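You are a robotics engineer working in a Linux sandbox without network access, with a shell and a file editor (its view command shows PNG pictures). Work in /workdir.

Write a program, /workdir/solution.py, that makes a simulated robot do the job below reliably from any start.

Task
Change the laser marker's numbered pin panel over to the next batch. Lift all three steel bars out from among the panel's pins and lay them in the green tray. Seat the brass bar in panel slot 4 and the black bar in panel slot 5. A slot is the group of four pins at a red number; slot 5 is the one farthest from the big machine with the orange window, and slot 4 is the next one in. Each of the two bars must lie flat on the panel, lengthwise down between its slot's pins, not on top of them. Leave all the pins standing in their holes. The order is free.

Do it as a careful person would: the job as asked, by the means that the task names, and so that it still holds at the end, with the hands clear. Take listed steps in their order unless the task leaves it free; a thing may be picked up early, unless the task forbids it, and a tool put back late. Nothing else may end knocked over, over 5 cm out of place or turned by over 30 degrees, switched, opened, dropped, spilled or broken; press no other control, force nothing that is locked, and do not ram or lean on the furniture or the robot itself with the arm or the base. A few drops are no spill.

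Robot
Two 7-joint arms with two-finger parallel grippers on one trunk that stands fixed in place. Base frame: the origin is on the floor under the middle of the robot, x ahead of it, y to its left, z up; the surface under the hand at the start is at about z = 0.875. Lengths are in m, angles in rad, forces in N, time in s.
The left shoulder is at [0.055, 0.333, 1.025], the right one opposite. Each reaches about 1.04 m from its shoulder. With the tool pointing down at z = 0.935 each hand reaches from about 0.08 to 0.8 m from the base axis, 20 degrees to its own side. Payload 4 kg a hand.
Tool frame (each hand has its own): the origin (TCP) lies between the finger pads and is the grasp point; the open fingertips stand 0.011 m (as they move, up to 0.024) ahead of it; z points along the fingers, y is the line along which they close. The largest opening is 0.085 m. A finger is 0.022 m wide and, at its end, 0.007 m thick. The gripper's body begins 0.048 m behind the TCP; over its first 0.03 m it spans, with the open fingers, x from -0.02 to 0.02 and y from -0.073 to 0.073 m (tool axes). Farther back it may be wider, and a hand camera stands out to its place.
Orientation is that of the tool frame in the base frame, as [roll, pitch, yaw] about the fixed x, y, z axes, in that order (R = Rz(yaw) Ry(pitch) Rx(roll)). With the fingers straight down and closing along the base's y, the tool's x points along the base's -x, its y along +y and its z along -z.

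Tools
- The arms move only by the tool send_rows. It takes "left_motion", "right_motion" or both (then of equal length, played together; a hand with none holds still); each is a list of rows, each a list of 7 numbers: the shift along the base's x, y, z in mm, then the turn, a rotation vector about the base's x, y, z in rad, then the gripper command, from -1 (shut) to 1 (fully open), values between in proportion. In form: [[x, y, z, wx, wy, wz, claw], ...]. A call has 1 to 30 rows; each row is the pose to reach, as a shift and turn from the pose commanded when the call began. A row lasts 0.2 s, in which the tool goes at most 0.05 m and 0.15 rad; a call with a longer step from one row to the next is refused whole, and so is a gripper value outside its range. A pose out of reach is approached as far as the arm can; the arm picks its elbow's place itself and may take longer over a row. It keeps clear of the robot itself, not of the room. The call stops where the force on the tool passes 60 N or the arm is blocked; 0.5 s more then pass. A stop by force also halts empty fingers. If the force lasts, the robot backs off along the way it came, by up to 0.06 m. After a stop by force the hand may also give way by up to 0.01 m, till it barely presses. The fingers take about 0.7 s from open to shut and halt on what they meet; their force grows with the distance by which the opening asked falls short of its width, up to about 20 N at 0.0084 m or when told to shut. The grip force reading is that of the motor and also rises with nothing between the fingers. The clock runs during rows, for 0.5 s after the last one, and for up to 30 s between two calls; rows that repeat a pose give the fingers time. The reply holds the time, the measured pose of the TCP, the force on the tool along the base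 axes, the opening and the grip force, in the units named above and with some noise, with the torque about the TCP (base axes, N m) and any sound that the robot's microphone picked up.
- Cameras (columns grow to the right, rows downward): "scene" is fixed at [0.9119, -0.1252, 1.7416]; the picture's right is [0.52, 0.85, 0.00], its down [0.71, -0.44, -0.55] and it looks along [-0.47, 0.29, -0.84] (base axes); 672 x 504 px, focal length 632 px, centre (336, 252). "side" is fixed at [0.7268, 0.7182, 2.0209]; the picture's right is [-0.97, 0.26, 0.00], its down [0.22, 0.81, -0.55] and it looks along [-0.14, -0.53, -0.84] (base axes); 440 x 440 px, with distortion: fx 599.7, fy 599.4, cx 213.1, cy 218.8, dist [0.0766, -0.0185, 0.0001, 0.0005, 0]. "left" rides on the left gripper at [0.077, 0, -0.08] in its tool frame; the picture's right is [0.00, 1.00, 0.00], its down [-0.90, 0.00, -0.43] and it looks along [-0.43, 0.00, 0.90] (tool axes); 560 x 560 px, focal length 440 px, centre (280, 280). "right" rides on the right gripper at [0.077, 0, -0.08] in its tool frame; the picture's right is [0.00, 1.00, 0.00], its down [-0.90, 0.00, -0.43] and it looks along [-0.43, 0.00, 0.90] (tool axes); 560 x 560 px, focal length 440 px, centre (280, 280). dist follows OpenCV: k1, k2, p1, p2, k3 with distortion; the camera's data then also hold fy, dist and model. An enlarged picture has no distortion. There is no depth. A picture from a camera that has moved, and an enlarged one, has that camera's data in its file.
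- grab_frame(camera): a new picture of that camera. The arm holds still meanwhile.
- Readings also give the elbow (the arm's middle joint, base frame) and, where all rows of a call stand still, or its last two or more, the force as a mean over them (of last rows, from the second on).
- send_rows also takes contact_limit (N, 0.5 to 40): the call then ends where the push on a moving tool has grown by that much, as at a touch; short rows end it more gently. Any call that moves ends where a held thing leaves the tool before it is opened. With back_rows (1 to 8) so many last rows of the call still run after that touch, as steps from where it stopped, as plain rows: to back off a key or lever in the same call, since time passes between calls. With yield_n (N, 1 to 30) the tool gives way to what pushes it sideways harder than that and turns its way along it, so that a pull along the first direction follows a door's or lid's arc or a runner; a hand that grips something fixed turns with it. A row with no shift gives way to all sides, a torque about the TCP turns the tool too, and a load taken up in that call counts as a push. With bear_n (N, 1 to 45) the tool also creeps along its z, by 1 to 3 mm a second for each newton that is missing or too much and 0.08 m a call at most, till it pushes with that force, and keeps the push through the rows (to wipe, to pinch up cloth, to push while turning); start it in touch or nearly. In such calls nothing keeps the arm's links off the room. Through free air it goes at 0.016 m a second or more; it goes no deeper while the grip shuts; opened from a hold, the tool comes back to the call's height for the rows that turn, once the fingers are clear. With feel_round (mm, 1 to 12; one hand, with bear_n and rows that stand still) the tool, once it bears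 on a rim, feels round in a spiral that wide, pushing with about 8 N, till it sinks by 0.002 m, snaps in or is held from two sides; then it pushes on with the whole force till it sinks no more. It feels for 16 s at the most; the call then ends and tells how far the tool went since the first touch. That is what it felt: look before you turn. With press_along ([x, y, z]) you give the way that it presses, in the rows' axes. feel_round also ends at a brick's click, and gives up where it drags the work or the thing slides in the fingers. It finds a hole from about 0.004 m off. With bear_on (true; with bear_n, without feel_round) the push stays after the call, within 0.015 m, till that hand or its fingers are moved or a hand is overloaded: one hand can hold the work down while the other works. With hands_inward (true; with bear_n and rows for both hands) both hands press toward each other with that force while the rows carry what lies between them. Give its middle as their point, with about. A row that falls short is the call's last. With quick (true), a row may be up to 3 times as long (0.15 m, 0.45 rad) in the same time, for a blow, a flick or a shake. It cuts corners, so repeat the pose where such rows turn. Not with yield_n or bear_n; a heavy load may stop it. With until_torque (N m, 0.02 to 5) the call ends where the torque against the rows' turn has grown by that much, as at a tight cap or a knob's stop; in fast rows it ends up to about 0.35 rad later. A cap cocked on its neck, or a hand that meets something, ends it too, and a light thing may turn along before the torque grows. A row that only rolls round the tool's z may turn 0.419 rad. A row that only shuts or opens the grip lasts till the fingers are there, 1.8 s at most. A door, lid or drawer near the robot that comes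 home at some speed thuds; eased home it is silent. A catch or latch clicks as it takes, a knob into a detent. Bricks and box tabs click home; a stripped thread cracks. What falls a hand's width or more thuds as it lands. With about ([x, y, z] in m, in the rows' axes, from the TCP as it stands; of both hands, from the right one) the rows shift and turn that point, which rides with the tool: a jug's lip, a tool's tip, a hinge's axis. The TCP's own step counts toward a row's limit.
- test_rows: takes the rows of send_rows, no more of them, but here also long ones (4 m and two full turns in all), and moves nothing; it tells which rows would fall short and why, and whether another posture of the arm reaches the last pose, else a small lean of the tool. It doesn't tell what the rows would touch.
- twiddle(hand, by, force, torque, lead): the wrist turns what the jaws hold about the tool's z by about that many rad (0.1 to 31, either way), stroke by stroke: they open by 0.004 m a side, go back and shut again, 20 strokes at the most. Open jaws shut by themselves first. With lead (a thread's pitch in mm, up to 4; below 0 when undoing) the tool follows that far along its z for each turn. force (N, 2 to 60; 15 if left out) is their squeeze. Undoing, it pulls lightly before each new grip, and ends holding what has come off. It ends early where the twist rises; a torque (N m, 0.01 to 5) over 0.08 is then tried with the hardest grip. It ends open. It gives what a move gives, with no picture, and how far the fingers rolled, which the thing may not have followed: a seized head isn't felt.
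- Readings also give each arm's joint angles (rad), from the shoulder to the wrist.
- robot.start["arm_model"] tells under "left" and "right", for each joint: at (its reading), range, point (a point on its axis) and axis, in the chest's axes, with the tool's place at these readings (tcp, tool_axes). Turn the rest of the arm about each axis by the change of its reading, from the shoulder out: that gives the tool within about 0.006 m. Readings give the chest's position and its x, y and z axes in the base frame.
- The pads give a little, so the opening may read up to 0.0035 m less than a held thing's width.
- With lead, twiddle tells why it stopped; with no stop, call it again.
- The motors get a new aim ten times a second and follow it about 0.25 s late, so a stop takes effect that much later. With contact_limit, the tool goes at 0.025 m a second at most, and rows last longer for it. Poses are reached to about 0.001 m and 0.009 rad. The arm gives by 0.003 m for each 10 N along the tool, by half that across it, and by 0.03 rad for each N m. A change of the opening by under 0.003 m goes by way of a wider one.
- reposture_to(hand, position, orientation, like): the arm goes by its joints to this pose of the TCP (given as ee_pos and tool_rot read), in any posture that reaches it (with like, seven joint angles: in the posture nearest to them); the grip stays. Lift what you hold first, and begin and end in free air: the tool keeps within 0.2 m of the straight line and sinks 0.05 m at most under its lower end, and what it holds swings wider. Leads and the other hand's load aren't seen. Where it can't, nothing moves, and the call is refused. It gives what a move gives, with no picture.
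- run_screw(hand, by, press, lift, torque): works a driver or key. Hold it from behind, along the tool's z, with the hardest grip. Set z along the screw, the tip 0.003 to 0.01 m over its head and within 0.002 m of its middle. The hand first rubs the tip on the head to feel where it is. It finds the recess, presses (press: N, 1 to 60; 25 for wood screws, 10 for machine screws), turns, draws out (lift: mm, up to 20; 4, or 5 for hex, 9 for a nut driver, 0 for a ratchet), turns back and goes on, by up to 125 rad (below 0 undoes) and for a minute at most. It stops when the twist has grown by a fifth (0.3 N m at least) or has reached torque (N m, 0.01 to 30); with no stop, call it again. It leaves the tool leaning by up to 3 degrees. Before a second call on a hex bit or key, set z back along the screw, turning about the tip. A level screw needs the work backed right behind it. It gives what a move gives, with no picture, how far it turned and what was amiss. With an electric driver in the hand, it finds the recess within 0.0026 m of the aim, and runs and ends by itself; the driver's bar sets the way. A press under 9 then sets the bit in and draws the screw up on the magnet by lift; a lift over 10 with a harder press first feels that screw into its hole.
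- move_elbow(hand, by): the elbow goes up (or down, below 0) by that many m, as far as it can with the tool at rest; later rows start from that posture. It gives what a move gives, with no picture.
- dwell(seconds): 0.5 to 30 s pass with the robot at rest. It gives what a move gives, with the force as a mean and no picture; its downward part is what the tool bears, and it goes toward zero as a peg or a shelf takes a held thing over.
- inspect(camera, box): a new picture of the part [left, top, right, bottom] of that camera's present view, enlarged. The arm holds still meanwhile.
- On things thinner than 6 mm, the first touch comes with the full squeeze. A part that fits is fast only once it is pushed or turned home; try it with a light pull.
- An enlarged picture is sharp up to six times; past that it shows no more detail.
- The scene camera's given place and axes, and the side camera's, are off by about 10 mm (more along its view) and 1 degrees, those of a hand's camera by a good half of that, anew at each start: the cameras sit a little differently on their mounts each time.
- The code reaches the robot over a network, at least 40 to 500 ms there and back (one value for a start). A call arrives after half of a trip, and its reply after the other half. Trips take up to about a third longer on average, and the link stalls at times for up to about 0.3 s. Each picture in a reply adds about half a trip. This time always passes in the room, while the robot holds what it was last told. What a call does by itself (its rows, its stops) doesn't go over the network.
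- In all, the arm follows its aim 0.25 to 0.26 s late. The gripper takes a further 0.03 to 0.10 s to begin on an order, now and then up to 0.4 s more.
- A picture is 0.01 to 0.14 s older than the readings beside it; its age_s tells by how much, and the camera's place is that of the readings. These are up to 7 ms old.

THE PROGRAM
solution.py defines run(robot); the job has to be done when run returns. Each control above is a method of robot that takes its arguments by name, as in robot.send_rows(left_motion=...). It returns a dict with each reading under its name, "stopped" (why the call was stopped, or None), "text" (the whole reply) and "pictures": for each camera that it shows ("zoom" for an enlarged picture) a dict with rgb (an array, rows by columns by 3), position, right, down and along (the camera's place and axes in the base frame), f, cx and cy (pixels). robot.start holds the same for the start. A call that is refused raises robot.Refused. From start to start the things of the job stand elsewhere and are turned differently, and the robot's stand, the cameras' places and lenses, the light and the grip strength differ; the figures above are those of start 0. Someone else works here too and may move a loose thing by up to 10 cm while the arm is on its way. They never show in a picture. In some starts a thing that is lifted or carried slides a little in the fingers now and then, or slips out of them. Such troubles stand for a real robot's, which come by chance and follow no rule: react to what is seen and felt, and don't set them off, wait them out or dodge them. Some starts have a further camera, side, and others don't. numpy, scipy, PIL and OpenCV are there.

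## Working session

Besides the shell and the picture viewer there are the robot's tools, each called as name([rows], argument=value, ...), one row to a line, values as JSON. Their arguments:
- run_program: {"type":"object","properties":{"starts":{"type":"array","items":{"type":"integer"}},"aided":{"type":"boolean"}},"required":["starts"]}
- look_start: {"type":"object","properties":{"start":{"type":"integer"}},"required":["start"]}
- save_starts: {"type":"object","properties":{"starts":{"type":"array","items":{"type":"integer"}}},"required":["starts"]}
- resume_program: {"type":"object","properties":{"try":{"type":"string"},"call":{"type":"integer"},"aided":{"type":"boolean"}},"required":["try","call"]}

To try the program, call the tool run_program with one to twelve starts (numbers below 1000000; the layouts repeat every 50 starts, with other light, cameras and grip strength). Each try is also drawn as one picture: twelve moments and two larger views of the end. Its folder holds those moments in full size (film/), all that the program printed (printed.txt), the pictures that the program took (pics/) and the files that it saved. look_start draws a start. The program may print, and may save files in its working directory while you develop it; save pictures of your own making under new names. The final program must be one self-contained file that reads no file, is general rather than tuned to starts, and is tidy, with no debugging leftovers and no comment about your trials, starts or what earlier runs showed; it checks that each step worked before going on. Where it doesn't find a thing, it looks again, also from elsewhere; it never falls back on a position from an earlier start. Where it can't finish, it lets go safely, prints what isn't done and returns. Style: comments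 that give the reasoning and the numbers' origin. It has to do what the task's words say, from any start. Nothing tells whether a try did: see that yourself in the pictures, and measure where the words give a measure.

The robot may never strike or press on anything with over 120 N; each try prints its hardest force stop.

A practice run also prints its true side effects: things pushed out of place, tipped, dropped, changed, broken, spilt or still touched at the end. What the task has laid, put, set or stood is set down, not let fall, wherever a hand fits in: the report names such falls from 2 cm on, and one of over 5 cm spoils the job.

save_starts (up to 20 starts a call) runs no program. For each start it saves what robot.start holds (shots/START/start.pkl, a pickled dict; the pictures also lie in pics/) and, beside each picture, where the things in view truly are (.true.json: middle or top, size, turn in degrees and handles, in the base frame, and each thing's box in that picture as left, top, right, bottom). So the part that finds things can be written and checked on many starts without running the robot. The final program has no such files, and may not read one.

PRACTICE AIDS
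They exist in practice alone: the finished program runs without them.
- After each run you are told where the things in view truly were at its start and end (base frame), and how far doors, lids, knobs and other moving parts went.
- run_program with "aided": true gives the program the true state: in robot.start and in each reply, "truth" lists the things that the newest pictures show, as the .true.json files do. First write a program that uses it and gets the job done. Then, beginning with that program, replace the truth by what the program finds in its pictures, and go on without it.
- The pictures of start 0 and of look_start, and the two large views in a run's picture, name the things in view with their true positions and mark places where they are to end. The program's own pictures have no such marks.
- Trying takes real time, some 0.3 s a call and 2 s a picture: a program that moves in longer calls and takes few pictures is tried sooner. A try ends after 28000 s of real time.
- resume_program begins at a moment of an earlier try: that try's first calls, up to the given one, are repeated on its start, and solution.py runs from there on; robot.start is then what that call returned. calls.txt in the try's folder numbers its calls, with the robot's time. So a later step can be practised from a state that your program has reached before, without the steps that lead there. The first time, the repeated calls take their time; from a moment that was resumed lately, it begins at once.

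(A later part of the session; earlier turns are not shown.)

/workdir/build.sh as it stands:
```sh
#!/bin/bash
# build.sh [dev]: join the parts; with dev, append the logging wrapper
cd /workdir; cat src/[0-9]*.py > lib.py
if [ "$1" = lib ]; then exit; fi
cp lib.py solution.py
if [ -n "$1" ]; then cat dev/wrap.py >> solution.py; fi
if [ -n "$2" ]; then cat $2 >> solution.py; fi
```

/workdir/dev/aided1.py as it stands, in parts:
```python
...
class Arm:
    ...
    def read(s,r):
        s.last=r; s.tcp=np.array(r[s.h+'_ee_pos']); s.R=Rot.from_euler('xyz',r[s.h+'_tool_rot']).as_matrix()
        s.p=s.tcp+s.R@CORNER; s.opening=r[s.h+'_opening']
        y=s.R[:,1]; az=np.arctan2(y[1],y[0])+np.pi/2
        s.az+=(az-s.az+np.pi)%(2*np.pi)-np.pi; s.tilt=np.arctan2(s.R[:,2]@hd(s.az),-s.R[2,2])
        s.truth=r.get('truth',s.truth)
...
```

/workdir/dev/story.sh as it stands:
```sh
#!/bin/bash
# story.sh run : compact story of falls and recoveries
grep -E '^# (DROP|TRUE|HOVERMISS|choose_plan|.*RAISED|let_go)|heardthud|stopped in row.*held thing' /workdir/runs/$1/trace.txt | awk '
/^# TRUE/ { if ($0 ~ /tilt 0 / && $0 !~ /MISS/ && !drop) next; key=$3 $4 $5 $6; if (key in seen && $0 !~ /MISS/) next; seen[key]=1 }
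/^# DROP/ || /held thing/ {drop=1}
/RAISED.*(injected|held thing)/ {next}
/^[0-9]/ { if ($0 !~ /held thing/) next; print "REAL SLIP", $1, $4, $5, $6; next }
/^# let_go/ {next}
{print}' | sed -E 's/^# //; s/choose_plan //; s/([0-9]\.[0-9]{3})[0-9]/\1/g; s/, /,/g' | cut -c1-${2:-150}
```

```bash
cd /workdir && cat src/70_job*
```

```text
# ---------------------------------------------------------------- the job

# Places for the camera in the panel's frame, with the hand's turn against the panel and its
# lean in degrees. Different turns and leans tell the camera's mount from the panel's place,
# and two far-apart views from one direction fix the panel's heading.
CALIBRATION_VIEWS = [((-0.17, -0.07, 0.21), 35, 50), ((-0.19, 0.09, 0.21), -45, 50),
                     ((-0.09, 0.0, 0.16), 0, 15), ((-0.13, -0.10, 0.19), 0, 46),
                     ((-0.13, 0.10, 0.19), 0, 46)]
# Steel stands out best from straight above, where it mirrors no lamp. The first views of
# each list cover the slots and the table; the others are for what these don't show.
PANEL_VIEWS = [((0.0, -0.036, 0.21), 0, 42), ((0.0, 0.107, 0.21), 0, 42),
               ((-0.16, 0.0, 0.30), 0, 42), ((-0.07, 0.09, 0.21), 0, 38),
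               ((-0.07, -0.09, 0.21), 0, 38), ((0.0, 0.036, 0.18), 0, 44),
               ((0.0, -0.11, 0.18), 0, 44)]
TABLE_VIEWS = [((-0.29, 0.0, 0.29), 0, 25), ((-0.44, 0.0, 0.29), 0, 25),
               ((-0.23, 0.10, 0.18), 0, 25), ((-0.23, -0.10, 0.18), 0, 25),
               ((-0.40, -0.10, 0.18), 0, 25), ((-0.40, 0.10, 0.18), 20, 25),
               ((-0.31, 0.0, 0.18), 45, 25)]


class Job:
    """The right arm does all the work: only it reaches both the steel bars and slot 5."""

    def __init__(self, robot):
        self.robot = robot
        self.arm = Arm(robot, "right")
        self.mount = np.zeros(6)
        self.station = None
        self.held = None            # the bar in the fingers and its grip
        self.easy_posture = None
        self.tried = []             # the poses at which a bar could not be taken
        self.empty_pin_holes = 0

    # ---- getting about

    def park_left_arm(self):
        """Swing the idle hand out to the side, high above the bench's things."""
        left, shoulder, side = Arm(self.robot, "left"), SHOULDER * [1, -1, 1], 55 * DEG
        swing = side - np.arctan2(*(left.pose.point - shoulder)[1::-1])
        left.move(Pose(shoulder + 0.32 * ahead(side) + 0.2 * UP, left.pose.heading + swing, 0.0))

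    def travel(self, goal):
        """Up, across, and after a halt down to the goal, unless that is close below."""
        self.arm.move(*self.station.way(self.arm.pose, goal, self.held and self.held[1]))
        if goal.point[2] < self.arm.pose.point[2] - 0.013:
            self.arm.move(goal, step=0.02)

    def unwind(self):
        """The elbow wanders from move to move, till a joint is at its end. Go back to a
        posture that is known to be good; returns False if the arm was there already."""
        pose, joints = self.easy_posture

        def is_wound():
            return np.abs(np.subtract(self.arm.joints, joints)).max() > 0.4

        if not is_wound():
            return False
        self.travel(pose)
        if is_wound():
            self.arm.reposture(pose, joints)
        return True

    # ---- looking

    def picture(self):
        picture = self.robot.grab_frame(camera="right")["pictures"]["right"]
        return View(picture, self.arm.opening, self.mount)

    def look(self, place, turn, lean):
        panel = self.station.panel
        pose = camera_pose(panel.to_base(place), panel.heading + turn * DEG, lean * DEG)
        self.travel(within_reach(self.station.raised(pose)))
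        return self.picture()

    def find_panel(self):
        """Look round from high up until the whole panel is in view, then close in on it."""
        for heading, distance in itertools.product((38, 55, 20, 72, 0, -25), (0.56, 0.46)):
            place = at_height(SHOULDER + distance * ahead(heading * DEG), TABLE_Z + 0.5)
            self.arm.move(within_reach(camera_pose(place, heading * DEG, 45 * DEG)))
            view = self.picture()
            match = match_panel(view, TABLE_Z + PANEL_HEIGHT)
            if match:
                break
        else:
            raise Setback("the panel was not found")
        rough, sightings = match[0], [(view, *match[1:])]
        self.station = Station(rough)
        for viewpoint in CALIBRATION_VIEWS:
            view = self.look(*viewpoint)
            match = match_panel(view, rough.origin[2], rough)
            if match:
                sightings.append((view, *match[1:]))
        mount, panel, error = calibrate(sightings, rough)
        # A good fit leaves about 0.1 px.
        if len(sightings) < len(CALIBRATION_VIEWS) or error > 0.5:
            self.station = None
            raise Setback("the pictures of the panel disagree")
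        self.mount, self.station = mount, Station(panel)

    def survey(self):
        """Find the tray and the bars anew, from more places while any is missing."""
        station, seen, table_views = self.station, [], []
        holes = np.zeros(len(PINS), bool)
        if not self.held:
            self.arm.set_opening(WIDEST)
        for stage in (slice(0, 2), slice(2, None)):
            for viewpoint in PANEL_VIEWS[stage]:
                view = self.look(*viewpoint)
                seen += find_bars(view, station.panel, PANEL_AREA)
                holes |= empty_holes(view, station.panel.to_base(PINS))
            for viewpoint in TABLE_VIEWS[stage]:
                table_views.append(self.look(*viewpoint))
                self.easy_posture = self.easy_posture or (self.arm.pose, self.arm.joints)
                seen += find_bars(table_views[-1], station.table.moved(0.002 * UP), FREE_TABLE)
            tray = find_tray(table_views, station.table)
            station.bars = likeliest(seen)
            sure = sum(bar.rating > SURE_RATING for bar in station.bars)
            if tray and sure + bool(self.held) >= sum(COUNTS.values()):
                break
        if tray:
            station.move_tray(tray)
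        self.empty_pin_holes = int(holes.sum())
        station.bars = [bar._replace(frame=bar.frame.moved(0.003 * UP))
                        if station.in_tray(bar.frame) else bar for bar in station.bars]

    def tray_has_moved(self, view):
        station = self.station
        frames = [bar.frame for bar in station.bars]
        if self.held:
            frames.append(self.held[1].frame(self.arm.pose))
        for frame in frames:
            view.hide(frame.to_base(box_corners((-0.04, 0.04, -0.011, 0.011, -0.004, 0.013))))
        return station.tray is not None and tray_has_moved(view, station.table, station.tray)

    # ---- taking a bar

    def choose_plan(self, bar):
        """The best plan that the arm can really follow, with a grip that hasn't failed twice."""
        def has_failed(grip):
            pose = grip.pose(bar.frame)
            return sum(level_distance(pose.point, other.point) < 0.005
                       and abs(pose.heading - other.heading) < 10 * DEG for other in self.tried) > 1

        def can_follow(grip, place):
            start, end = grip.pose(bar.frame), grip.pose(place)
            return self.arm.can_reach(*station.way(self.arm.pose, start), start,
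                                      *station.way(start, end, grip), end)

        station = self.station
        plans = (plan for plan in Planner(station, bar).plans() if not has_failed(plan[0]))
        for grip, place, is_goal in itertools.islice(plans, 30):
            if can_follow(grip, place) or self.unwind() and can_follow(grip, place):
                return grip, place, is_goal
        return None

    def pick(self, bar, grip):
        """Take the bar and draw it straight up. Returns whether it lies flat in the grip."""
        arm = self.arm
        arm.set_opening(grip.opening)
        self.travel(grip.pose(bar.frame).shifted(HOVER * UP))
        self.tried.append(grip.pose(bar.frame))
        # Things may have been moved since they were last seen, so look once more.
        view = self.picture()
        frame = measure_bar(view, bar.frame)
        if frame is None or self.tray_has_moved(view):
            raise Setback("the bar or the tray is no longer where it was")
        # The bars are thin: only fingers that have touched the floor hold all of their height.
        pose = grip.pose(frame)
        growth = (tip_reach(grip.width) - tip_reach(grip.opening)) * np.cos(grip.lean)
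        if arm.lower(pose.shifted(-growth * UP)) > 0.004:
            raise Setback("a finger came down on something")
        if growth > 0.001:
            arm.move(pose.at(arm.pose.point[2] + growth))
        arm.set_opening(0.0)
        flat = abs(arm.opening - grip.width) < 0.002
        if not flat and abs(arm.opening - BAR_THICKNESS) > 0.002:
            arm.set_opening(grip.opening)
            raise Setback("the fingers did not shut on the bar alone")
        self.tried.pop()
        self.station.forget(bar)
        self.held = bar, grip
        arm.move(arm.pose.shifted(0.015 * UP), step=0.003)
        return flat

    # ---- setting it down

    def check_grip(self):
        if self.arm.opening < BAR_THICKNESS / 2:
            raise Setback("the bar slipped out of the fingers")

    def let_go(self):
        """Open the fingers on a bar that rests, and return it as it lies now."""
        self.check_grip()
        bar, grip = self.held
        self.arm.set_opening(grip.letting_go().opening)
        self.held = None
        bar = bar._replace(frame=grip.frame(self.arm.pose))
        self.station.bars.append(bar)
        return bar

    def set_down(self, place):
        """Lower the held bar onto a place. Returns how far above it that met something."""
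        pose = self.held[1].pose(place)
        self.travel(pose.shifted(HOVER * UP))
        self.check_grip()
        if self.tray_has_moved(self.picture()):
            self.survey()
            raise Setback("the tray was no longer where it had been")
        return self.arm.lower(pose)

    def see_lying(self, goal, distance, turn):
        """Draw the fingers out and return the bar's frame, if it is seen to lie at its goal."""
        self.arm.move(self.arm.pose.shifted(HOVER * UP), step=0.005)
        frame = measure_bar(self.picture(), goal)
        if frame is None or not frame.lines_up(goal, distance, turn):
            raise Setback("the bar did not stay where it was set down")
        return frame

    def lay_in_tray(self, place):
        # A bar that has slid in the fingers touches up to 6 mm early; a rim does so by more.
        if self.set_down(place) > 0.007:
            raise Setback("the bar came down on something in the tray")
        self.station.laid.append(self.see_lying(self.let_go().frame, 0.007, 6 * DEG))

    def set_aside(self, places):
        """Put the held bar on the table, to be gripped afresh. One that stands on its narrow
        side is pushed over near its top, upwards as well, since that edge rises as it tips."""
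        arm, grip = self.arm, self.held[1]
        on_edge = arm.opening < BAR_THICKNESS + 0.002
        for place in itertools.islice(places, 12):
            pose = grip.pose(place)
            if arm.can_reach(*self.station.way(arm.pose, pose, grip), pose):
                break
        else:
            raise Setback("there is no room to set the bar down")
        self.set_down(place)
        self.let_go()
        if on_edge:
            here, sideways = arm.pose, ahead(arm.pose.heading + np.pi / 2)
            arm.move(here.shifted(0.008 * UP), here.shifted(0.008 * (UP + sideways)),
                     here.shifted(0.013 * UP + 0.017 * sideways), step=0.003)

    def aim_at_slot(self):
        """The slot's frame and the pose that seats the held bar in it. One picture shows
        the bar and the holes before the slot, so errors of camera and arm drop out."""
        bar, grip = self.held
        panel, slot = self.station.panel, SLOTS[GOAL_SLOTS[bar.kind]]
        for back in (0.15, 0.16, 0.14):
            self.travel(Pose(panel.to_base([-back, 0.7 * slot[1], TRAVEL]), panel.heading, grip.lean))
            self.check_grip()
            view, expected = self.picture(), grip.frame(self.arm.pose)
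            match, held = match_panel(view, panel.origin[2], panel), measure_bar(view, expected, False)
            if match and held:
                goal = match[0].moved(slot, -grip.turn)
                return goal, grip.pose(goal.moved(-expected.to_local(held.origin)))
        raise Setback("the bar and its slot could not be seen together")

    def seat(self):
        """Lower the held bar between its pins. The arm strays by about as much as the pins
        allow, so it may land on one, 9 mm up; then it tries again, a little to the side."""
        arm = self.arm
        goal, pose = self.aim_at_slot()
        sideways, correction = ahead(pose.heading + np.pi / 2), 0.0
        self.travel(pose.shifted(0.020 * UP))
        for search in (0, 0, 0, 0.0008, -0.0008, 0.0016, -0.0016):
            aim = pose.shifted((search + correction) * sideways)
            height = arm.lower(aim)
            self.check_grip()
            if 0.002 < height < 0.007:
                # It may only rub a pin: from the middle it goes on down.
                height = arm.lower(aim)
            if height < 0.007:
                break
            correction = 0.5 * (aim.point - arm.pose.point) @ sideways
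            arm.move(arm.pose.shifted(0.004 * UP))
        else:
            raise Setback("the bar did not go down between the pins")
        floor = min(arm.pose.point[2], pose.point[2] + 0.001)
        self.let_go()
        frame = self.see_lying(goal, 0.004, 3 * DEG)
        # Feel its top with the shut fingertips: with one end on a pin it is 5 mm too high.
        arm.set_opening(0.0)
        if arm.lower(pose._replace(point=at_height(goal.origin, floor + BAR_THICKNESS))) > 0.003:
            raise Setback("the bar does not lie flat in its slot")
        self.station.laid.append(frame)

    # ---- the whole

    def move_next_bar(self):
        for bar in self.station.pending():
            plan = self.choose_plan(bar)
            if plan:
                break
        else:
            raise Setback("no grip was found for the bars that are left")
        grip, place, is_goal = plan
        flat = self.pick(bar, grip)
        if not flat or not is_goal:
            self.set_aside(Planner(self.station, bar).spare_places(grip) if is_goal else [place])
            self.survey()
        elif bar.kind == "steel":
            self.lay_in_tray(place)
        else:
            self.seat()

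    def recover(self):
        """After a setback: put down what is still held, and get the hand up and unwound."""
        if self.held and self.arm.opening < BAR_THICKNESS / 2:
            self.held = None
            self.arm.set_opening(GRIPS[0].opening)
        if self.held:
            self.set_aside(Planner(self.station, self.held[0]).spare_places(self.held[1]))
        self.arm.move(self.station.raised(self.arm.pose), step=0.01)
        if self.easy_posture:
            self.unwind()

    def work(self):
        """Go on until a fresh survey finds nothing more to do."""
        for attempt in range(16):
            try:
                if attempt == 0:
                    self.park_left_arm()
                if self.station is None:
                    self.find_panel()
                else:
                    self.recover()
                for _ in range(4):
                    self.survey()
                    if not self.station.pending():
                        return
                    for _ in range(12):
                        if self.station.pending():
                            self.move_next_bar()
            except (Setback, self.robot.Refused) as setback:
                print(f"Setback: {setback}")

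    def leave(self):
        """Let go of anything still held, where it rests, and lift the hand clear."""
        if self.station is None:
            return
        try:
            if self.held:
                self.arm.lower(self.arm.pose.at(self.station.table.origin[2]))
                self.let_go()
            self.arm.move(self.arm.pose.at(self.station.panel.origin[2] + 0.15), step=0.02)
        except (Setback, self.robot.Refused) as setback:
            print(f"The hand could not be lifted clear: {setback}")

    def undone(self):
        if self.station is None:
            return ["the panel was not found, and nothing was moved"]
        done = [bar.kind for bar in self.station.bars if self.station.is_done(bar)]
        left = [f"the {kind} bar is not seated in slot {slot}"
                for kind, slot in GOAL_SLOTS.items() if kind not in done]
        if done.count("steel") < COUNTS["steel"]:
            left.append(f"only {done.count('steel')} of the steel bars lie in the tray")
        if self.empty_pin_holes:
            left.append(f"{self.empty_pin_holes} of the pins are out of their holes")
        return left


def run(robot):
    job = Job(robot)
    job.work()
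    job.leave()
    undone = job.undone()
    print("Not done: " + "; ".join(undone) + "." if undone else "The panel is changed over.")
```

```bash
cd /workdir && ./build.sh dev dev/inject.py && python -c "import ast;ast.parse(open('solution.py').read())" && echo ok
```

```text
ok
```

run_program(starts=[2,20,26,19,14,5], aided=true)

```text
start 2: the program ran to its end; ended at 443 s after 176 calls; force stops 0; side effects: none; picture: runs/011_start2/film.png
truly, at the start (base frame, m): steel bar middle [0.69, 0.215, 0.965], turned 135.0 degrees; done tray top [0.435, -0.115, 0.881], turned 140.0 degrees; brass bar middle [0.474, 0.049, 0.878], turned 135.0 degrees; panel slot 4 top [0.687, 0.212, 0.962], turned 135.0 degrees; black aluminium bar middle [0.54, 0.001, 0.88], turned -108.0 degrees; panel slot 5 top [0.636, 0.262, 0.962], turned 135.0 degrees; steel bar middle [0.737, 0.161, 0.965], turned 135.0 degrees; steel bar middle [0.788, 0.111, 0.965], turned 135.0 degrees; gauge lever middle [0.321, 0.788, 1.07], turned to -0.0 degrees (shut 0.0, open 30.0); gauge plunger middle [0.356, 0.752, 1.012], slid to -0.0 (shut 0.0, open 0.014); marked-parts tray middle [0.435, -0.115, 0.883], turned 140.0 degrees; thickness gauge middle [0.339, 0.735, 0.98], turned 135.0 degrees; degreaser spray middle [0.216, 0.81, 1.01], turned -60.0 degrees; parts scale middle [0.495, 0.608, 0.884], turned 135.0 degrees; glass cleaner spray trigger middle [0.146, 0.955, 1.1], turned to -0.0 degrees (shut 0.0, open 20.0); parts scale tare button middle [0.517, 0.708, 0.894], slid to -0.0 (shut 0.0, open 0.002)
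truly, at the end (base frame, m): steel bar middle [0.427, -0.098, 0.884], turned -159.0 degrees; done tray top [0.435, -0.115, 0.881], turned 140.0 degrees; brass bar middle [0.688, 0.213, 0.965], turned -45.0 degrees; panel slot 4 top [0.687, 0.212, 0.962], turned 135.0 degrees; black aluminium bar middle [0.637, 0.264, 0.965], turned -45.0 degrees; panel slot 5 top [0.636, 0.262, 0.962], turned 135.0 degrees; steel bar middle [0.388, -0.103, 0.883], turned 36.0 degrees; steel bar middle [0.468, -0.146, 0.884], turned -174.0 degrees; marked-parts tray middle [0.435, -0.115, 0.883], turned 140.0 degrees; gauge lever middle [0.321, 0.788, 1.07], turned to -0.0 degrees (shut 0.0, open 30.0); gauge plunger middle [0.356, 0.752, 1.012], slid to -0.0 (shut 0.0, open 0.014); degreaser spray middle [0.216, 0.81, 1.01], turned -60.0 degrees; thickness gauge middle [0.339, 0.735, 0.98], turned 135.0 degrees; glass cleaner spray trigger middle [0.146, 0.955, 1.1], turned to -0.0 degrees (shut 0.0, open 20.0); station three button flap middle [0.577, -0.459, 0.893], turned to -0.0 degrees (shut 0.0, open 115.0); glass cleaner spray middle [0.156, 0.919, 1.01], turned -75.0 degrees
truly, parts that move: gauge lever turns from 0 (shut) to 30 (open) degrees: -0 at the start, -0 to -0 on the way, -0 at the end; gauge plunger slides from 0 (shut) to 14 (open) mm: -0 at the start, -0 to -0 on the way, -0 at the end; glass cleaner spray trigger turns from 0 (shut) to 20 (open) degrees: -0 at the start, -0 to -0 on the way, -0 at the end; parts scale tare button slides from 0 (shut) to 2 (open) mm: -0 at the start, -0 to -0 on the way, -0 at the end; station one button flap turns from 0 (shut) to 115 (open) degrees: -0 at the start, -0 to -0 on the way, -0 at the end; station two button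 flap turns from 0 (shut) to 115 (open) degrees: -0 at the start, -0 to -0 on the way, -0 at the end; station two start button slides from 0 (shut) to 4 (open) mm: -0 at the start, -0 to -0 on the way, -0 at the end; station three button flap turns from 0 (shut) to 115 (open) degrees: -0 at the start, -0 to -0 on the way, -0 at the end
Setback: injected: the held thing left the tool
Setback: injected: the held thing left the tool
Setback: injected: the held thing left the tool
The panel is changed over.

start 20: the program ran to its end; ended at 1336 s after 468 calls; force stops 0; side effects: none; picture: runs/011_start20/film.png
truly, at the start (base frame, m): steel bar middle [0.76, 0.215, 0.965], turned 135.0 degrees; done tray top [0.419, -0.046, 0.879], turned -105.0 degrees; brass bar middle [0.544, 0.049, 0.878], turned 135.0 degrees; panel slot 4 top [0.758, 0.212, 0.962], turned 135.0 degrees; black aluminium bar middle [0.615, -0.021, 0.88], turned 135.0 degrees; panel slot 5 top [0.707, 0.262, 0.962], turned 135.0 degrees; steel bar middle [0.808, 0.161, 0.965], turned 135.0 degrees; steel bar middle [0.859, 0.111, 0.965], turned 135.0 degrees; marked-parts tray middle [0.419, -0.046, 0.881], turned -105.0 degrees; locating pin middle [0.681, 0.251, 0.963], turned 135.0 degrees; locating pin middle [0.696, 0.236, 0.963], turned 135.0 degrees; locating pin middle [0.718, 0.288, 0.963], turned 135.0 degrees; locating pin middle [0.733, 0.273, 0.963], turned 135.0 degrees; locating pin middle [0.732, 0.201, 0.963], turned 135.0 degrees; locating pin middle [0.747, 0.186, 0.963], turned 135.0 degrees; locating pin middle [0.768, 0.238, 0.963], turned 135.0 degrees
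truly, at the end (base frame, m): steel bar middle [0.425, -0.032, 0.882], turned 60.0 degrees; done tray top [0.419, -0.046, 0.879], turned -105.0 degrees; brass bar middle [0.757, 0.213, 0.965], turned 135.0 degrees; panel slot 4 top [0.758, 0.212, 0.962], turned 135.0 degrees; black aluminium bar middle [0.706, 0.263, 0.965], turned -45.0 degrees; panel slot 5 top [0.707, 0.262, 0.962], turned 135.0 degrees; steel bar middle [0.409, -0.091, 0.882], turned -136.0 degrees; steel bar middle [0.434, 0.011, 0.882], turned 60.0 degrees; marked-parts tray middle [0.419, -0.046, 0.881], turned -105.0 degrees; station three button flap middle [0.648, -0.459, 0.893], turned to -0.0 degrees (shut 0.0, open 115.0); station three start button middle [0.653, -0.464, 0.891], slid to -0.0 (shut 0.0, open 0.004); station two button flap middle [0.825, -0.282, 0.893], turned to -0.0 degrees (shut 0.0, open 115.0); station two start button middle [0.83, -0.287, 0.891], slid to -0.0 (shut 0.0, open 0.004)
truly, parts that move: station three button flap turns from 0 (shut) to 115 (open) degrees: -0 at the start, -0 to -0 on the way, -0 at the end; station three start button slides from 0 (shut) to 4 (open) mm: -0 at the start, -0 to -0 on the way, -0 at the end; station two button flap turns from 0 (shut) to 115 (open) degrees: -0 at the start, -0 to -0 on the way, -0 at the end; station two start button slides from 0 (shut) to 4 (open) mm: -0 at the start, -0 to -0 on the way, -0 at the end; station three upper jaw slides from 0 (shut) to 4 (open) mm: -0 at the start, -0 to -0 on the way, -0 at the end; station three lower jaw slides from 0 (shut) to 4 (open) mm: -0 at the start, -0 to -0 on the way, -0 at the end
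Setback: injected: the held thing left the tool
Setback: stopped in row 8 (right hand): the held thing left the tool; the commanded pose is now the measured one
Setback: injected: the held thing left the tool
Setback: injected: the held thing left the tool
Setback: injected: the held thing left the tool
Setback: injected: the held thing left the tool
Setback: injected: the held thing left the tool
Setback: stopped in row 6 (right hand): the held thing left the tool; the commanded pose is now the measured one
Setback: stopped in row 1 (right hand): the held thing left the tool; the commanded pose is now the measured one
Setback: stopped in row 9 (right hand): the held thing left the tool; the commanded pose is now the measured one
The panel is changed over.

start 26: the program ran to its end; ended at 2274 s after 777 calls; force stops 0; side effects: none; picture: runs/011_start26/film.png
truly, at the start (base frame, m): steel bar middle [0.69, 0.285, 0.965], turned 135.0 degrees; done tray top [0.398, -0.056, 0.88], turned -69.0 degrees; brass bar middle [0.474, 0.12, 0.878], turned 135.0 degrees; panel slot 4 top [0.687, 0.282, 0.962], turned 135.0 degrees; black aluminium bar middle [0.556, 0.035, 0.88], turned -158.0 degrees; panel slot 5 top [0.636, 0.333, 0.962], turned 135.0 degrees; steel bar middle [0.737, 0.232, 0.965], turned 135.0 degrees; steel bar middle [0.788, 0.181, 0.965], turned 135.0 degrees; marked-parts tray middle [0.398, -0.056, 0.882], turned -69.0 degrees; locating pin middle [0.61, 0.322, 0.963], turned 135.0 degrees; locating pin middle [0.625, 0.307, 0.963], turned 135.0 degrees
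truly, at the end (base frame, m): steel bar middle [0.428, -0.092, 0.883], turned -173.0 degrees; done tray top [0.394, -0.056, 0.88], turned -70.0 degrees; brass bar middle [0.688, 0.282, 0.965], turned 135.0 degrees; panel slot 4 top [0.687, 0.282, 0.962], turned 135.0 degrees; black aluminium bar middle [0.636, 0.334, 0.965], turned 135.0 degrees; panel slot 5 top [0.636, 0.333, 0.962], turned 135.0 degrees; steel bar middle [0.678, 0.194, 0.969], turned -24.0 degrees; steel bar middle [0.381, -0.013, 0.883], turned -146.0 degrees; marked-parts tray middle [0.394, -0.056, 0.882], turned -70.0 degrees; gauge lever middle [0.321, 0.859, 1.07], turned to -0.0 degrees (shut 0.0, open 30.0); locating pin middle [0.727, 0.206, 0.963], turned 135.0 degrees; gauge plunger middle [0.356, 0.823, 1.012], slid to -0.0 (shut 0.0, open 0.014); locating pin middle [0.762, 0.17, 0.963], turned 135.0 degrees; locating pin middle [0.711, 0.221, 0.963], turned 135.0 degrees; locating pin middle [0.676, 0.256, 0.963], turned 134.0 degrees; locating pin middle [0.661, 0.272, 0.963], turned 135.0 degrees
truly, parts that move: gauge lever turns from 0 (shut) to 30 (open) degrees: -0 at the start, -0 to -0 on the way, -0 at the end; gauge plunger slides from 0 (shut) to 14 (open) mm: -0 at the start, -0 to -0 on the way, -0 at the end; station three button flap turns from 0 (shut) to 115 (open) degrees: -0 at the start, -0 to -0 on the way, -0 at the end; station three start button slides from 0 (shut) to 4 (open) mm: -0 at the start, -0 to -0 on the way, -0 at the end; station two button flap turns from 0 (shut) to 115 (open) degrees: -0 at the start, -0 to -0 on the way, -0 at the end; station two start button slides from 0 (shut) to 4 (open) mm: -0 at the start, -0 to -0 on the way, -0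 at the end; station one button flap turns from 0 (shut) to 115 (open) degrees: -0 at the start, -0 to -0 on the way, -0 at the end; station one start button slides from 0 (shut) to 4 (open) mm: -0 at the start, -0 to -0 on the way, -0 at the end
Setback: injected: the held thing left the tool
Setback: injected: the held thing left the tool
Setback: injected: the held thing left the tool
Setback: the bar or the tray is no longer where it was
Setback: stopped in row 8 (right hand): the held thing left the tool; the commanded pose is now the measured one
Setback: the bar or the tray is no longer where it was
Setback: the bar or the tray is no longer where it was
Setback: the bar or the tray is no longer where it was
Setback: injected: the held thing left the tool
Setback: the bar or the tray is no longer where it was
Setback: the bar or the tray is no longer where it was
Setback: injected: the held thing left the tool
Setback: injected: the held thing left the tool
Setback: the bar or the tray is no longer where it was
Setback: the bar or the tray is no longer where it was
Not done: only 2 of the steel bars lie in the tray.

start 19: the program ran to its end; ended at 1776 s after 545 calls; force stops 0; side effects: none; picture: runs/011_start19/film.png
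truly, at the start (base frame, m): steel bar middle [0.69, 0.215, 0.965], turned 135.0 degrees; done tray top [0.633, -0.109, 0.88], turned -138.0 degrees; brass bar middle [0.474, 0.049, 0.878], turned 135.0 degrees; panel slot 4 top [0.687, 0.212, 0.962], turned 135.0 degrees; black aluminium bar middle [0.521, -0.036, 0.88], turned -178.0 degrees; panel slot 5 top [0.636, 0.262, 0.962], turned 135.0 degrees; steel bar middle [0.737, 0.161, 0.965], turned 135.0 degrees; steel bar middle [0.788, 0.111, 0.965], turned 135.0 degrees; locating pin middle [0.61, 0.251, 0.963], turned 135.0 degrees; locating pin middle [0.625, 0.236, 0.963], turned 135.0 degrees; locating pin middle [0.647, 0.288, 0.963], turned 135.0 degrees; locating pin middle [0.662, 0.273, 0.963], turned 135.0 degrees; locating pin middle [0.661, 0.201, 0.963], turned 135.0 degrees; locating pin middle [0.676, 0.186, 0.963], turned 135.0 degrees; locating pin middle [0.698, 0.238, 0.963], turned 135.0 degrees; locating pin middle [0.713, 0.223, 0.963], turned 135.0 degrees
truly, at the end (base frame, m): steel bar middle [0.589, -0.15, 0.883], turned 42.0 degrees; done tray top [0.634, -0.11, 0.88], turned -138.0 degrees; brass bar middle [0.688, 0.211, 0.965], turned 135.0 degrees; panel slot 4 top [0.687, 0.212, 0.962], turned 135.0 degrees; black aluminium bar middle [0.636, 0.263, 0.965], turned 135.0 degrees; panel slot 5 top [0.636, 0.262, 0.962], turned 135.0 degrees; steel bar middle [0.622, -0.121, 0.883], turned -138.0 degrees; steel bar middle [0.655, -0.089, 0.883], turned -167.0 degrees; gauge lever middle [0.321, 0.788, 1.07], turned to -0.0 degrees (shut 0.0, open 30.0); gauge plunger middle [0.356, 0.752, 1.012], slid to -0.0 (shut 0.0, open 0.014); marked-parts tray middle [0.634,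 -0.11, 0.882], turned -138.0 degrees; degreaser spray middle [0.216, 0.81, 1.01], turned -60.0 degrees; thickness gauge middle [0.339, 0.735, 0.98], turned 135.0 degrees; glass cleaner spray trigger middle [0.146, 0.955, 1.1], turned to -0.0 degrees (shut 0.0, open 20.0); station three button flap middle [0.577, -0.459, 0.893], turned to -0.0 degrees (shut 0.0, open 115.0); station three start button middle [0.583, -0.464, 0.891], slid to -0.0 (shut 0.0, open 0.004)
truly, parts that move: gauge lever turns from 0 (shut) to 30 (open) degrees: -0 at the start, -0 to -0 on the way, -0 at the end; gauge plunger slides from 0 (shut) to 14 (open) mm: -0 at the start, -0 to -0 on the way, -0 at the end; glass cleaner spray trigger turns from 0 (shut) to 20 (open) degrees: -0 at the start, -0 to -0 on the way, -0 at the end; station three button flap turns from 0 (shut) to 115 (open) degrees: -0 at the start, -0 to -0 on the way, -0 at the end; station three start button slides from 0 (shut) to 4 (open) mm: -0 at the start, -0 to -0 on the way, -0 at the end; station two button flap turns from 0 (shut) to 115 (open) degrees: -0 at the start, -0 to -0 on the way, -0 at the end; station two start button slides from 0 (shut) to 4 (open) mm: -0 at the start, -0 to -0 on the way, -0 at the end
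Setback: stopped in row 10 (right hand): the held thing left the tool; the commanded pose is now the measured one
Setback: injected: the held thing left the tool
Setback: injected: the held thing left the tool
Setback: out of reach
Setback: injected: the held thing left the tool
Setback: injected: the held thing left the tool
Setback: injected: the held thing left the tool
Setback: injected: the held thing left the tool
Setback: out of reach
Setback: stopped in row 17 (right hand): the held thing left the tool; the commanded pose is now the measured one
The panel is changed over.

start 14: the program ran to its end; ended at 665 s after 254 calls; force stops 0; side effects: none; picture: runs/011_start14/film.png
truly, at the start (base frame, m): steel bar middle [0.725, 0.179, 0.965], turned 135.0 degrees; done tray top [0.65, -0.185, 0.88], turned -33.0 degrees; brass bar middle [0.509, 0.014, 0.878], turned 135.0 degrees; panel slot 4 top [0.722, 0.176, 0.962], turned 135.0 degrees; black aluminium bar middle [0.58, -0.057, 0.88], turned 135.0 degrees; panel slot 5 top [0.672, 0.227, 0.962], turned 135.0 degrees; steel bar middle [0.773, 0.126, 0.965], turned 135.0 degrees; steel bar middle [0.823, 0.075, 0.965], turned 135.0 degrees; locating pin middle [0.646, 0.216, 0.963], turned 135.0 degrees; locating pin middle [0.661, 0.201, 0.963], turned 135.0 degrees; locating pin middle [0.683, 0.253, 0.963], turned 135.0 degrees; locating pin middle [0.696, 0.165, 0.963], turned 135.0 degrees; locating pin middle [0.698, 0.238, 0.963], turned 135.0 degrees; locating pin middle [0.711, 0.15, 0.963], turned 135.0 degrees; locating pin middle [0.733, 0.202, 0.963], turned 135.0 degrees; locating pin middle [0.748, 0.187, 0.963], turned 135.0 degrees
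truly, at the end (base frame, m): steel bar middle [0.702, -0.22, 0.882], turned 147.0 degrees; done tray top [0.65, -0.185, 0.88], turned -33.0 degrees; brass bar middle [0.722, 0.177, 0.965], turned 135.0 degrees; panel slot 4 top [0.722, 0.176, 0.962], turned 135.0 degrees; black aluminium bar middle [0.671, 0.228, 0.965], turned 135.0 degrees; panel slot 5 top [0.672, 0.227, 0.962], turned 135.0 degrees; steel bar middle [0.65, -0.187, 0.883], turned 146.0 degrees; steel bar middle [0.6, -0.153, 0.884], turned 147.0 degrees; degreaser spray trigger middle [0.233, 0.806, 1.1], turned to -0.0 degrees (shut 0.0, open 20.0); marked-parts tray middle [0.65, -0.185, 0.882], turned -33.0 degrees; degreaser spray middle [0.251, 0.774, 1.01], turned -60.0 degrees; glass cleaner spray middle [0.191, 0.884, 1.01], turned -75.0 degrees; station two button flap middle [0.79, -0.317, 0.893], turned to -0.0 degrees (shut 0.0, open 115.0); station two start button middle [0.795, -0.322, 0.891], slid to -0.0 (shut 0.0, open 0.004)
truly, parts that move: degreaser spray trigger turns from 0 (shut) to 20 (open) degrees: -0 at the start, -0 to -0 on the way, -0 at the end; station two button flap turns from 0 (shut) to 115 (open) degrees: -0 at the start, -0 to -0 on the way, -0 at the end; station two start button slides from 0 (shut) to 4 (open) mm: -0 at the start, -0 to -0 on the way, -0 at the end
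Setback: injected: the held thing left the tool
Setback: injected: the held thing left the tool
Setback: injected: the held thing left the tool
Setback: injected: the held thing left the tool
Setback: injected: the held thing left the tool
Setback: injected: the held thing left the tool
The panel is changed over.

start 5: the program ran to its end; ended at 675 s after 283 calls; force stops 0; side effects: none; picture: runs/011_start5/film.png
truly, at the start (base frame, m): steel bar middle [0.725, 0.179, 0.965], turned 135.0 degrees; done tray top [0.484, -0.223, 0.879], turned 157.0 degrees; brass bar middle [0.509, 0.014, 0.878], turned 135.0 degrees; panel slot 4 top [0.722, 0.176, 0.962], turned 135.0 degrees; black aluminium bar middle [0.571, -0.071, 0.88], turned -119.0 degrees; panel slot 5 top [0.672, 0.227, 0.962], turned 135.0 degrees; steel bar middle [0.773, 0.126, 0.965], turned 135.0 degrees; steel bar middle [0.823, 0.075, 0.965], turned 135.0 degrees; marked-parts tray middle [0.484, -0.223, 0.881], turned 157.0 degrees; locating pin middle [0.646, 0.216, 0.963], turned 135.0 degrees; locating pin middle [0.661, 0.201, 0.963], turned 135.0 degrees; locating pin middle [0.683, 0.253, 0.963], turned 135.0 degrees; locating pin middle [0.696, 0.165, 0.963], turned 135.0 degrees; locating pin middle [0.698, 0.238, 0.963], turned 135.0 degrees; locating pin middle [0.711, 0.15, 0.963], turned 135.0 degrees
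truly, at the end (base frame, m): steel bar middle [0.54, -0.245, 0.882], turned 157.0 degrees; done tray top [0.488, -0.223, 0.879], turned 157.0 degrees; brass bar middle [0.723, 0.177, 0.965], turned 135.0 degrees; panel slot 4 top [0.722, 0.176, 0.962], turned 135.0 degrees; black aluminium bar middle [0.674, 0.227, 0.965], turned -45.0 degrees; panel slot 5 top [0.672, 0.227, 0.962], turned 135.0 degrees; steel bar middle [0.446, -0.207, 0.882], turned -172.0 degrees; steel bar middle [0.487, -0.226, 0.882], turned 173.0 degrees; marked-parts tray middle [0.488, -0.223, 0.881], turned 157.0 degrees; gauge plunger middle [0.392, 0.717, 1.012], slid to -0.0 (shut 0.0, open 0.014); degreaser spray middle [0.251, 0.774, 1.01], turned -60.0 degrees; thickness gauge middle [0.375, 0.7, 0.98], turned 135.0 degrees; glass cleaner spray middle [0.191, 0.884, 1.01], turned -75.0 degrees; station three button flap middle [0.613, -0.494, 0.893], turned to -0.0 degrees (shut 0.0, open 115.0); station three start button middle [0.618, -0.499, 0.891], slid to -0.0 (shut 0.0, open 0.004); station two button flap middle [0.79, -0.317, 0.893], turned to -0.0 degrees (shut 0.0, open 115.0)
truly, parts that move: gauge plunger slides from 0 (shut) to 14 (open) mm: -0 at the start, -0 to -0 on the way, -0 at the end; station three button flap turns from 0 (shut) to 115 (open) degrees: -0 at the start, -0 to -0 on the way, -0 at the end; station three start button slides from 0 (shut) to 4 (open) mm: -0 at the start, -0 to -0 on the way, -0 at the end; station two button flap turns from 0 (shut) to 115 (open) degrees: -0 at the start, -0 to -0 on the way, -0 at the end; station two start button slides from 0 (shut) to 4 (open) mm: -0 at the start, -0 to -0 on the way, -0 at the end
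Setback: injected: the held thing left the tool
Setback: injected: the held thing left the tool
Setback: stopped in row 4 (right hand): the held thing left the tool; the commanded pose is now the measured one
Setback: injected: the held thing left the tool
Setback: injected: the held thing left the tool
Setback: injected: the held thing left the tool
Setback: injected: the held thing left the tool
The panel is changed over.
```

```bash
cd /workdir && dev/story.sh 011_start26 170
```

```text
[steelF([0.688,0.285,0.962],45.0)r0.46] -> [G(t0 a0 l46 o0.028) F([0.381,-0.015,0.880],126.0) True]
DROP steel at [-0.143,0.064,0.029]
TRUE steel [-0.069,0.068,0.003] yaw -1.0 tilt 0 [0.962,0.968] 0.416 pics 11-25
TRUE brass [-0.265,0.107,-0.084] yaw 0.0 tilt 0 [0.875,0.881] 0.521 pics 11-25
TRUE black [-0.267,-0.011,-0.082] yaw -293.0 tilt 0 [0.877,0.883] 0.489 pics 11-25
TRUE steel [-0.0,0.0,0.003] yaw 0.0 tilt 0 [0.962,0.968] 0.417 pics 11-25
TRUE steel [-0.0,-0.072,0.003] yaw 0.0 tilt 0 [0.962,0.968] 0.389 pics 11-25
[steelF([0.735,0.232,0.962],45.0)r0.42] -> [G(t0 a0 l46 o0.028) F([0.381,-0.015,0.880],126.0) True]
DROP steel at [-0.166,0.043,0.031]
TRUE steel [-0.069,0.015,0.007] yaw -159.0 tilt 90 [0.962,0.975] MISS pics 26-40
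[steelF([0.787,0.181,0.962],45.0)r0.45] -> [G(t0 a0 l46 o0.028) F([0.381,-0.015,0.880],126.0) True]
DROP steel at [-0.426,0.078,-0.054]
TRUE steel [-0.069,0.015,0.007] yaw -159.0 tilt 90 [0.962,0.975] MISS pics 41-55
TRUE steel [-0.427,0.078,-0.079] yaw -279.0 tilt 1 [0.88,0.886] 0.509 pics 41-55
[steelF([0.639,0.230,0.962],45.0)r0.41] -> [G(t0 a0 l46 o0.028) F([0.430,-0.093,0.880],456.0) True]
pick RAISED Setback('the bar or the tray is no longer where it was')
TRUE steel [-0.098,0.123,0.003] yaw 2.0 tilt 0 [0.962,0.968] 0.272 pics 56-70
TRUE steel [-0.069,0.015,0.007] yaw -159.0 tilt 90 [0.962,0.975] MISS pics 56-70
[steelF([0.581,0.248,0.962],45.0)r0.27] -> [G(t0 a0 l46 o0.028) F([0.430,-0.093,0.880],456.0) True]
REAL SLIP 207 [0.533,0.113,0.960]
TRUE steel [-0.321,0.135,-0.084] yaw -10.0 tilt 180 [0.875,0.881] 0.455 pics 71-85
TRUE steel [-0.069,0.015,0.007] yaw -159.0 tilt 90 [0.962,0.975] MISS pics 71-85
[steelF([0.796,0.094,0.962],65.0)r0.22] -> [G(t0 a0 l46 o0.028) F([0.430,-0.093,0.880],456.0) True]
pick RAISED Setback('the bar or the tray is no longer where it was')
TRUE steel [-0.069,0.015,0.007] yaw -159.0 tilt 90 [0.962,0.975] MISS pics 86-100
[steelF([0.796,0.093,0.962],65.0)r0.23] -> [G(t0 a0 l46 o0.028) F([0.430,-0.093,0.880],456.0) True]
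pick RAISED Setback('the bar or the tray is no longer where it was')
TRUE steel [-0.069,0.015,0.007] yaw -159.0 tilt 90 [0.962,0.975] MISS pics 101-115
[steelF([0.796,0.094,0.962],65.0)r0.22] -> [G(t0 a0.008 l50 o0.028) F([0.424,-0.079,0.880],126.0) True]
pick RAISED Setback('the bar or the tray is no longer where it was')
TRUE steel [-0.069,0.015,0.007] yaw -159.0 tilt 90 [0.962,0.975] MISS pics 116-130
[steelF([0.380,-0.015,0.880],125.0)r0.55] -> [G(t0 a0 l46 o0.028) F([0.381,-0.015,0.880],126.0) True]
DROP steel at [-0.426,0.079,-0.068]
TRUE steel [-0.069,0.015,0.007] yaw -159.0 tilt 90 [0.962,0.975] MISS pics 131-145
TRUE steel [-0.428,0.079,-0.079] yaw -278.0 tilt 1 [0.88,0.886] 0.520 pics 131-145
[steelF([0.796,0.093,0.962],65.0)r0.22] -> [G(t0 a0.008 l46 o0.02) F([0.423,-0.077,0.880],126.0) True]
pick RAISED Setback('the bar or the tray is no longer where it was')
TRUE steel [-0.069,0.015,0.007] yaw -159.0 tilt 90 [0.962,0.975] MISS pics 146-160
[steelF([0.796,0.093,0.962],65.0)r0.22] -> [G(t0 a-0.008 l46 o0.028) F([0.428,-0.091,0.880],456.0) True]
pick RAISED Setback('the bar or the tray is no longer where it was')
TRUE steel [-0.069,0.015,0.007] yaw -159.0 tilt 90 [0.962,0.975] MISS pics 161-175
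[steelF([0.378,-0.015,0.880],125.0)r0.51] -> [G(t0 a0 l46 o0.028) F([0.379,-0.014,0.880],126.0) True]
[steelF([0.416,0.101,0.877],215.0)r0.45] -> [G(t180 a0 l46 o0.028) F([0.428,-0.091,0.880],276.0) True]
DROP steel at [-0.446,-0.011,-0.065]
TRUE steel [-0.446,-0.012,-0.079] yaw 45.0 tilt 179 [0.88,0.887] 0.531 pics 180-194
TRUE steel [-0.069,0.015,0.007] yaw -159.0 tilt 90 [0.962,0.975] MISS pics 180-194
[steelF([0.427,-0.092,0.880],90.0)r0.53] -> [G(t0 a0 l46 o0.028) F([0.428,-0.092,0.880],457.5) True]
[brassF([0.472,0.12,0.877],45.0)r0.50] -> [G(t0 a0 l46 o0.028) F([0.686,0.282,0.962],45.0) True]
DROP brass at [-0.101,0.057,0.032]
TRUE brass [-0.151,0.05,0.003] yaw 2.0 tilt 0 [0.962,0.968] 0.415 pics 199-213
TRUE steel [-0.069,0.015,0.007] yaw -159.0 tilt 90 [0.962,0.975] MISS pics 199-213
[steelF([0.796,0.094,0.962],65.0)r0.21] -> [G(t0 a-0.008 l46 o0.028) F([0.381,-0.076,0.880],126.0) True]
pick RAISED Setback('the bar or the tray is no longer where it was')
TRUE steel [-0.069,0.015,0.007] yaw -159.0 tilt 90 [0.962,0.975] MISS pics 214-228
[steelF([0.598,0.292,0.962],205.0)r0.22] -> [G(t180 a0 l46 o0.028) F([0.387,-0.090,0.880],306.0) True]
pick RAISED Setback('the bar or the tray is no longer where it was')
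TRUE steel [-0.069,0.015,0.007] yaw -159.0 tilt 90 [0.962,0.975] MISS pics 229-243
[brassF([0.594,0.161,0.962],45.0)r0.42] -> [G(t0 a0 l46 o0.028) F([0.686,0.282,0.962],45.0) True]
[blackF([0.554,0.035,0.877],110.0)r0.47] -> [G(t0 a0 l46 o0.028) F([0.635,0.333,0.962],45.0) True]
TRUE steel [-0.069,0.015,0.007] yaw -159.0 tilt 90 [0.962,0.975] MISS pics 249-263
```

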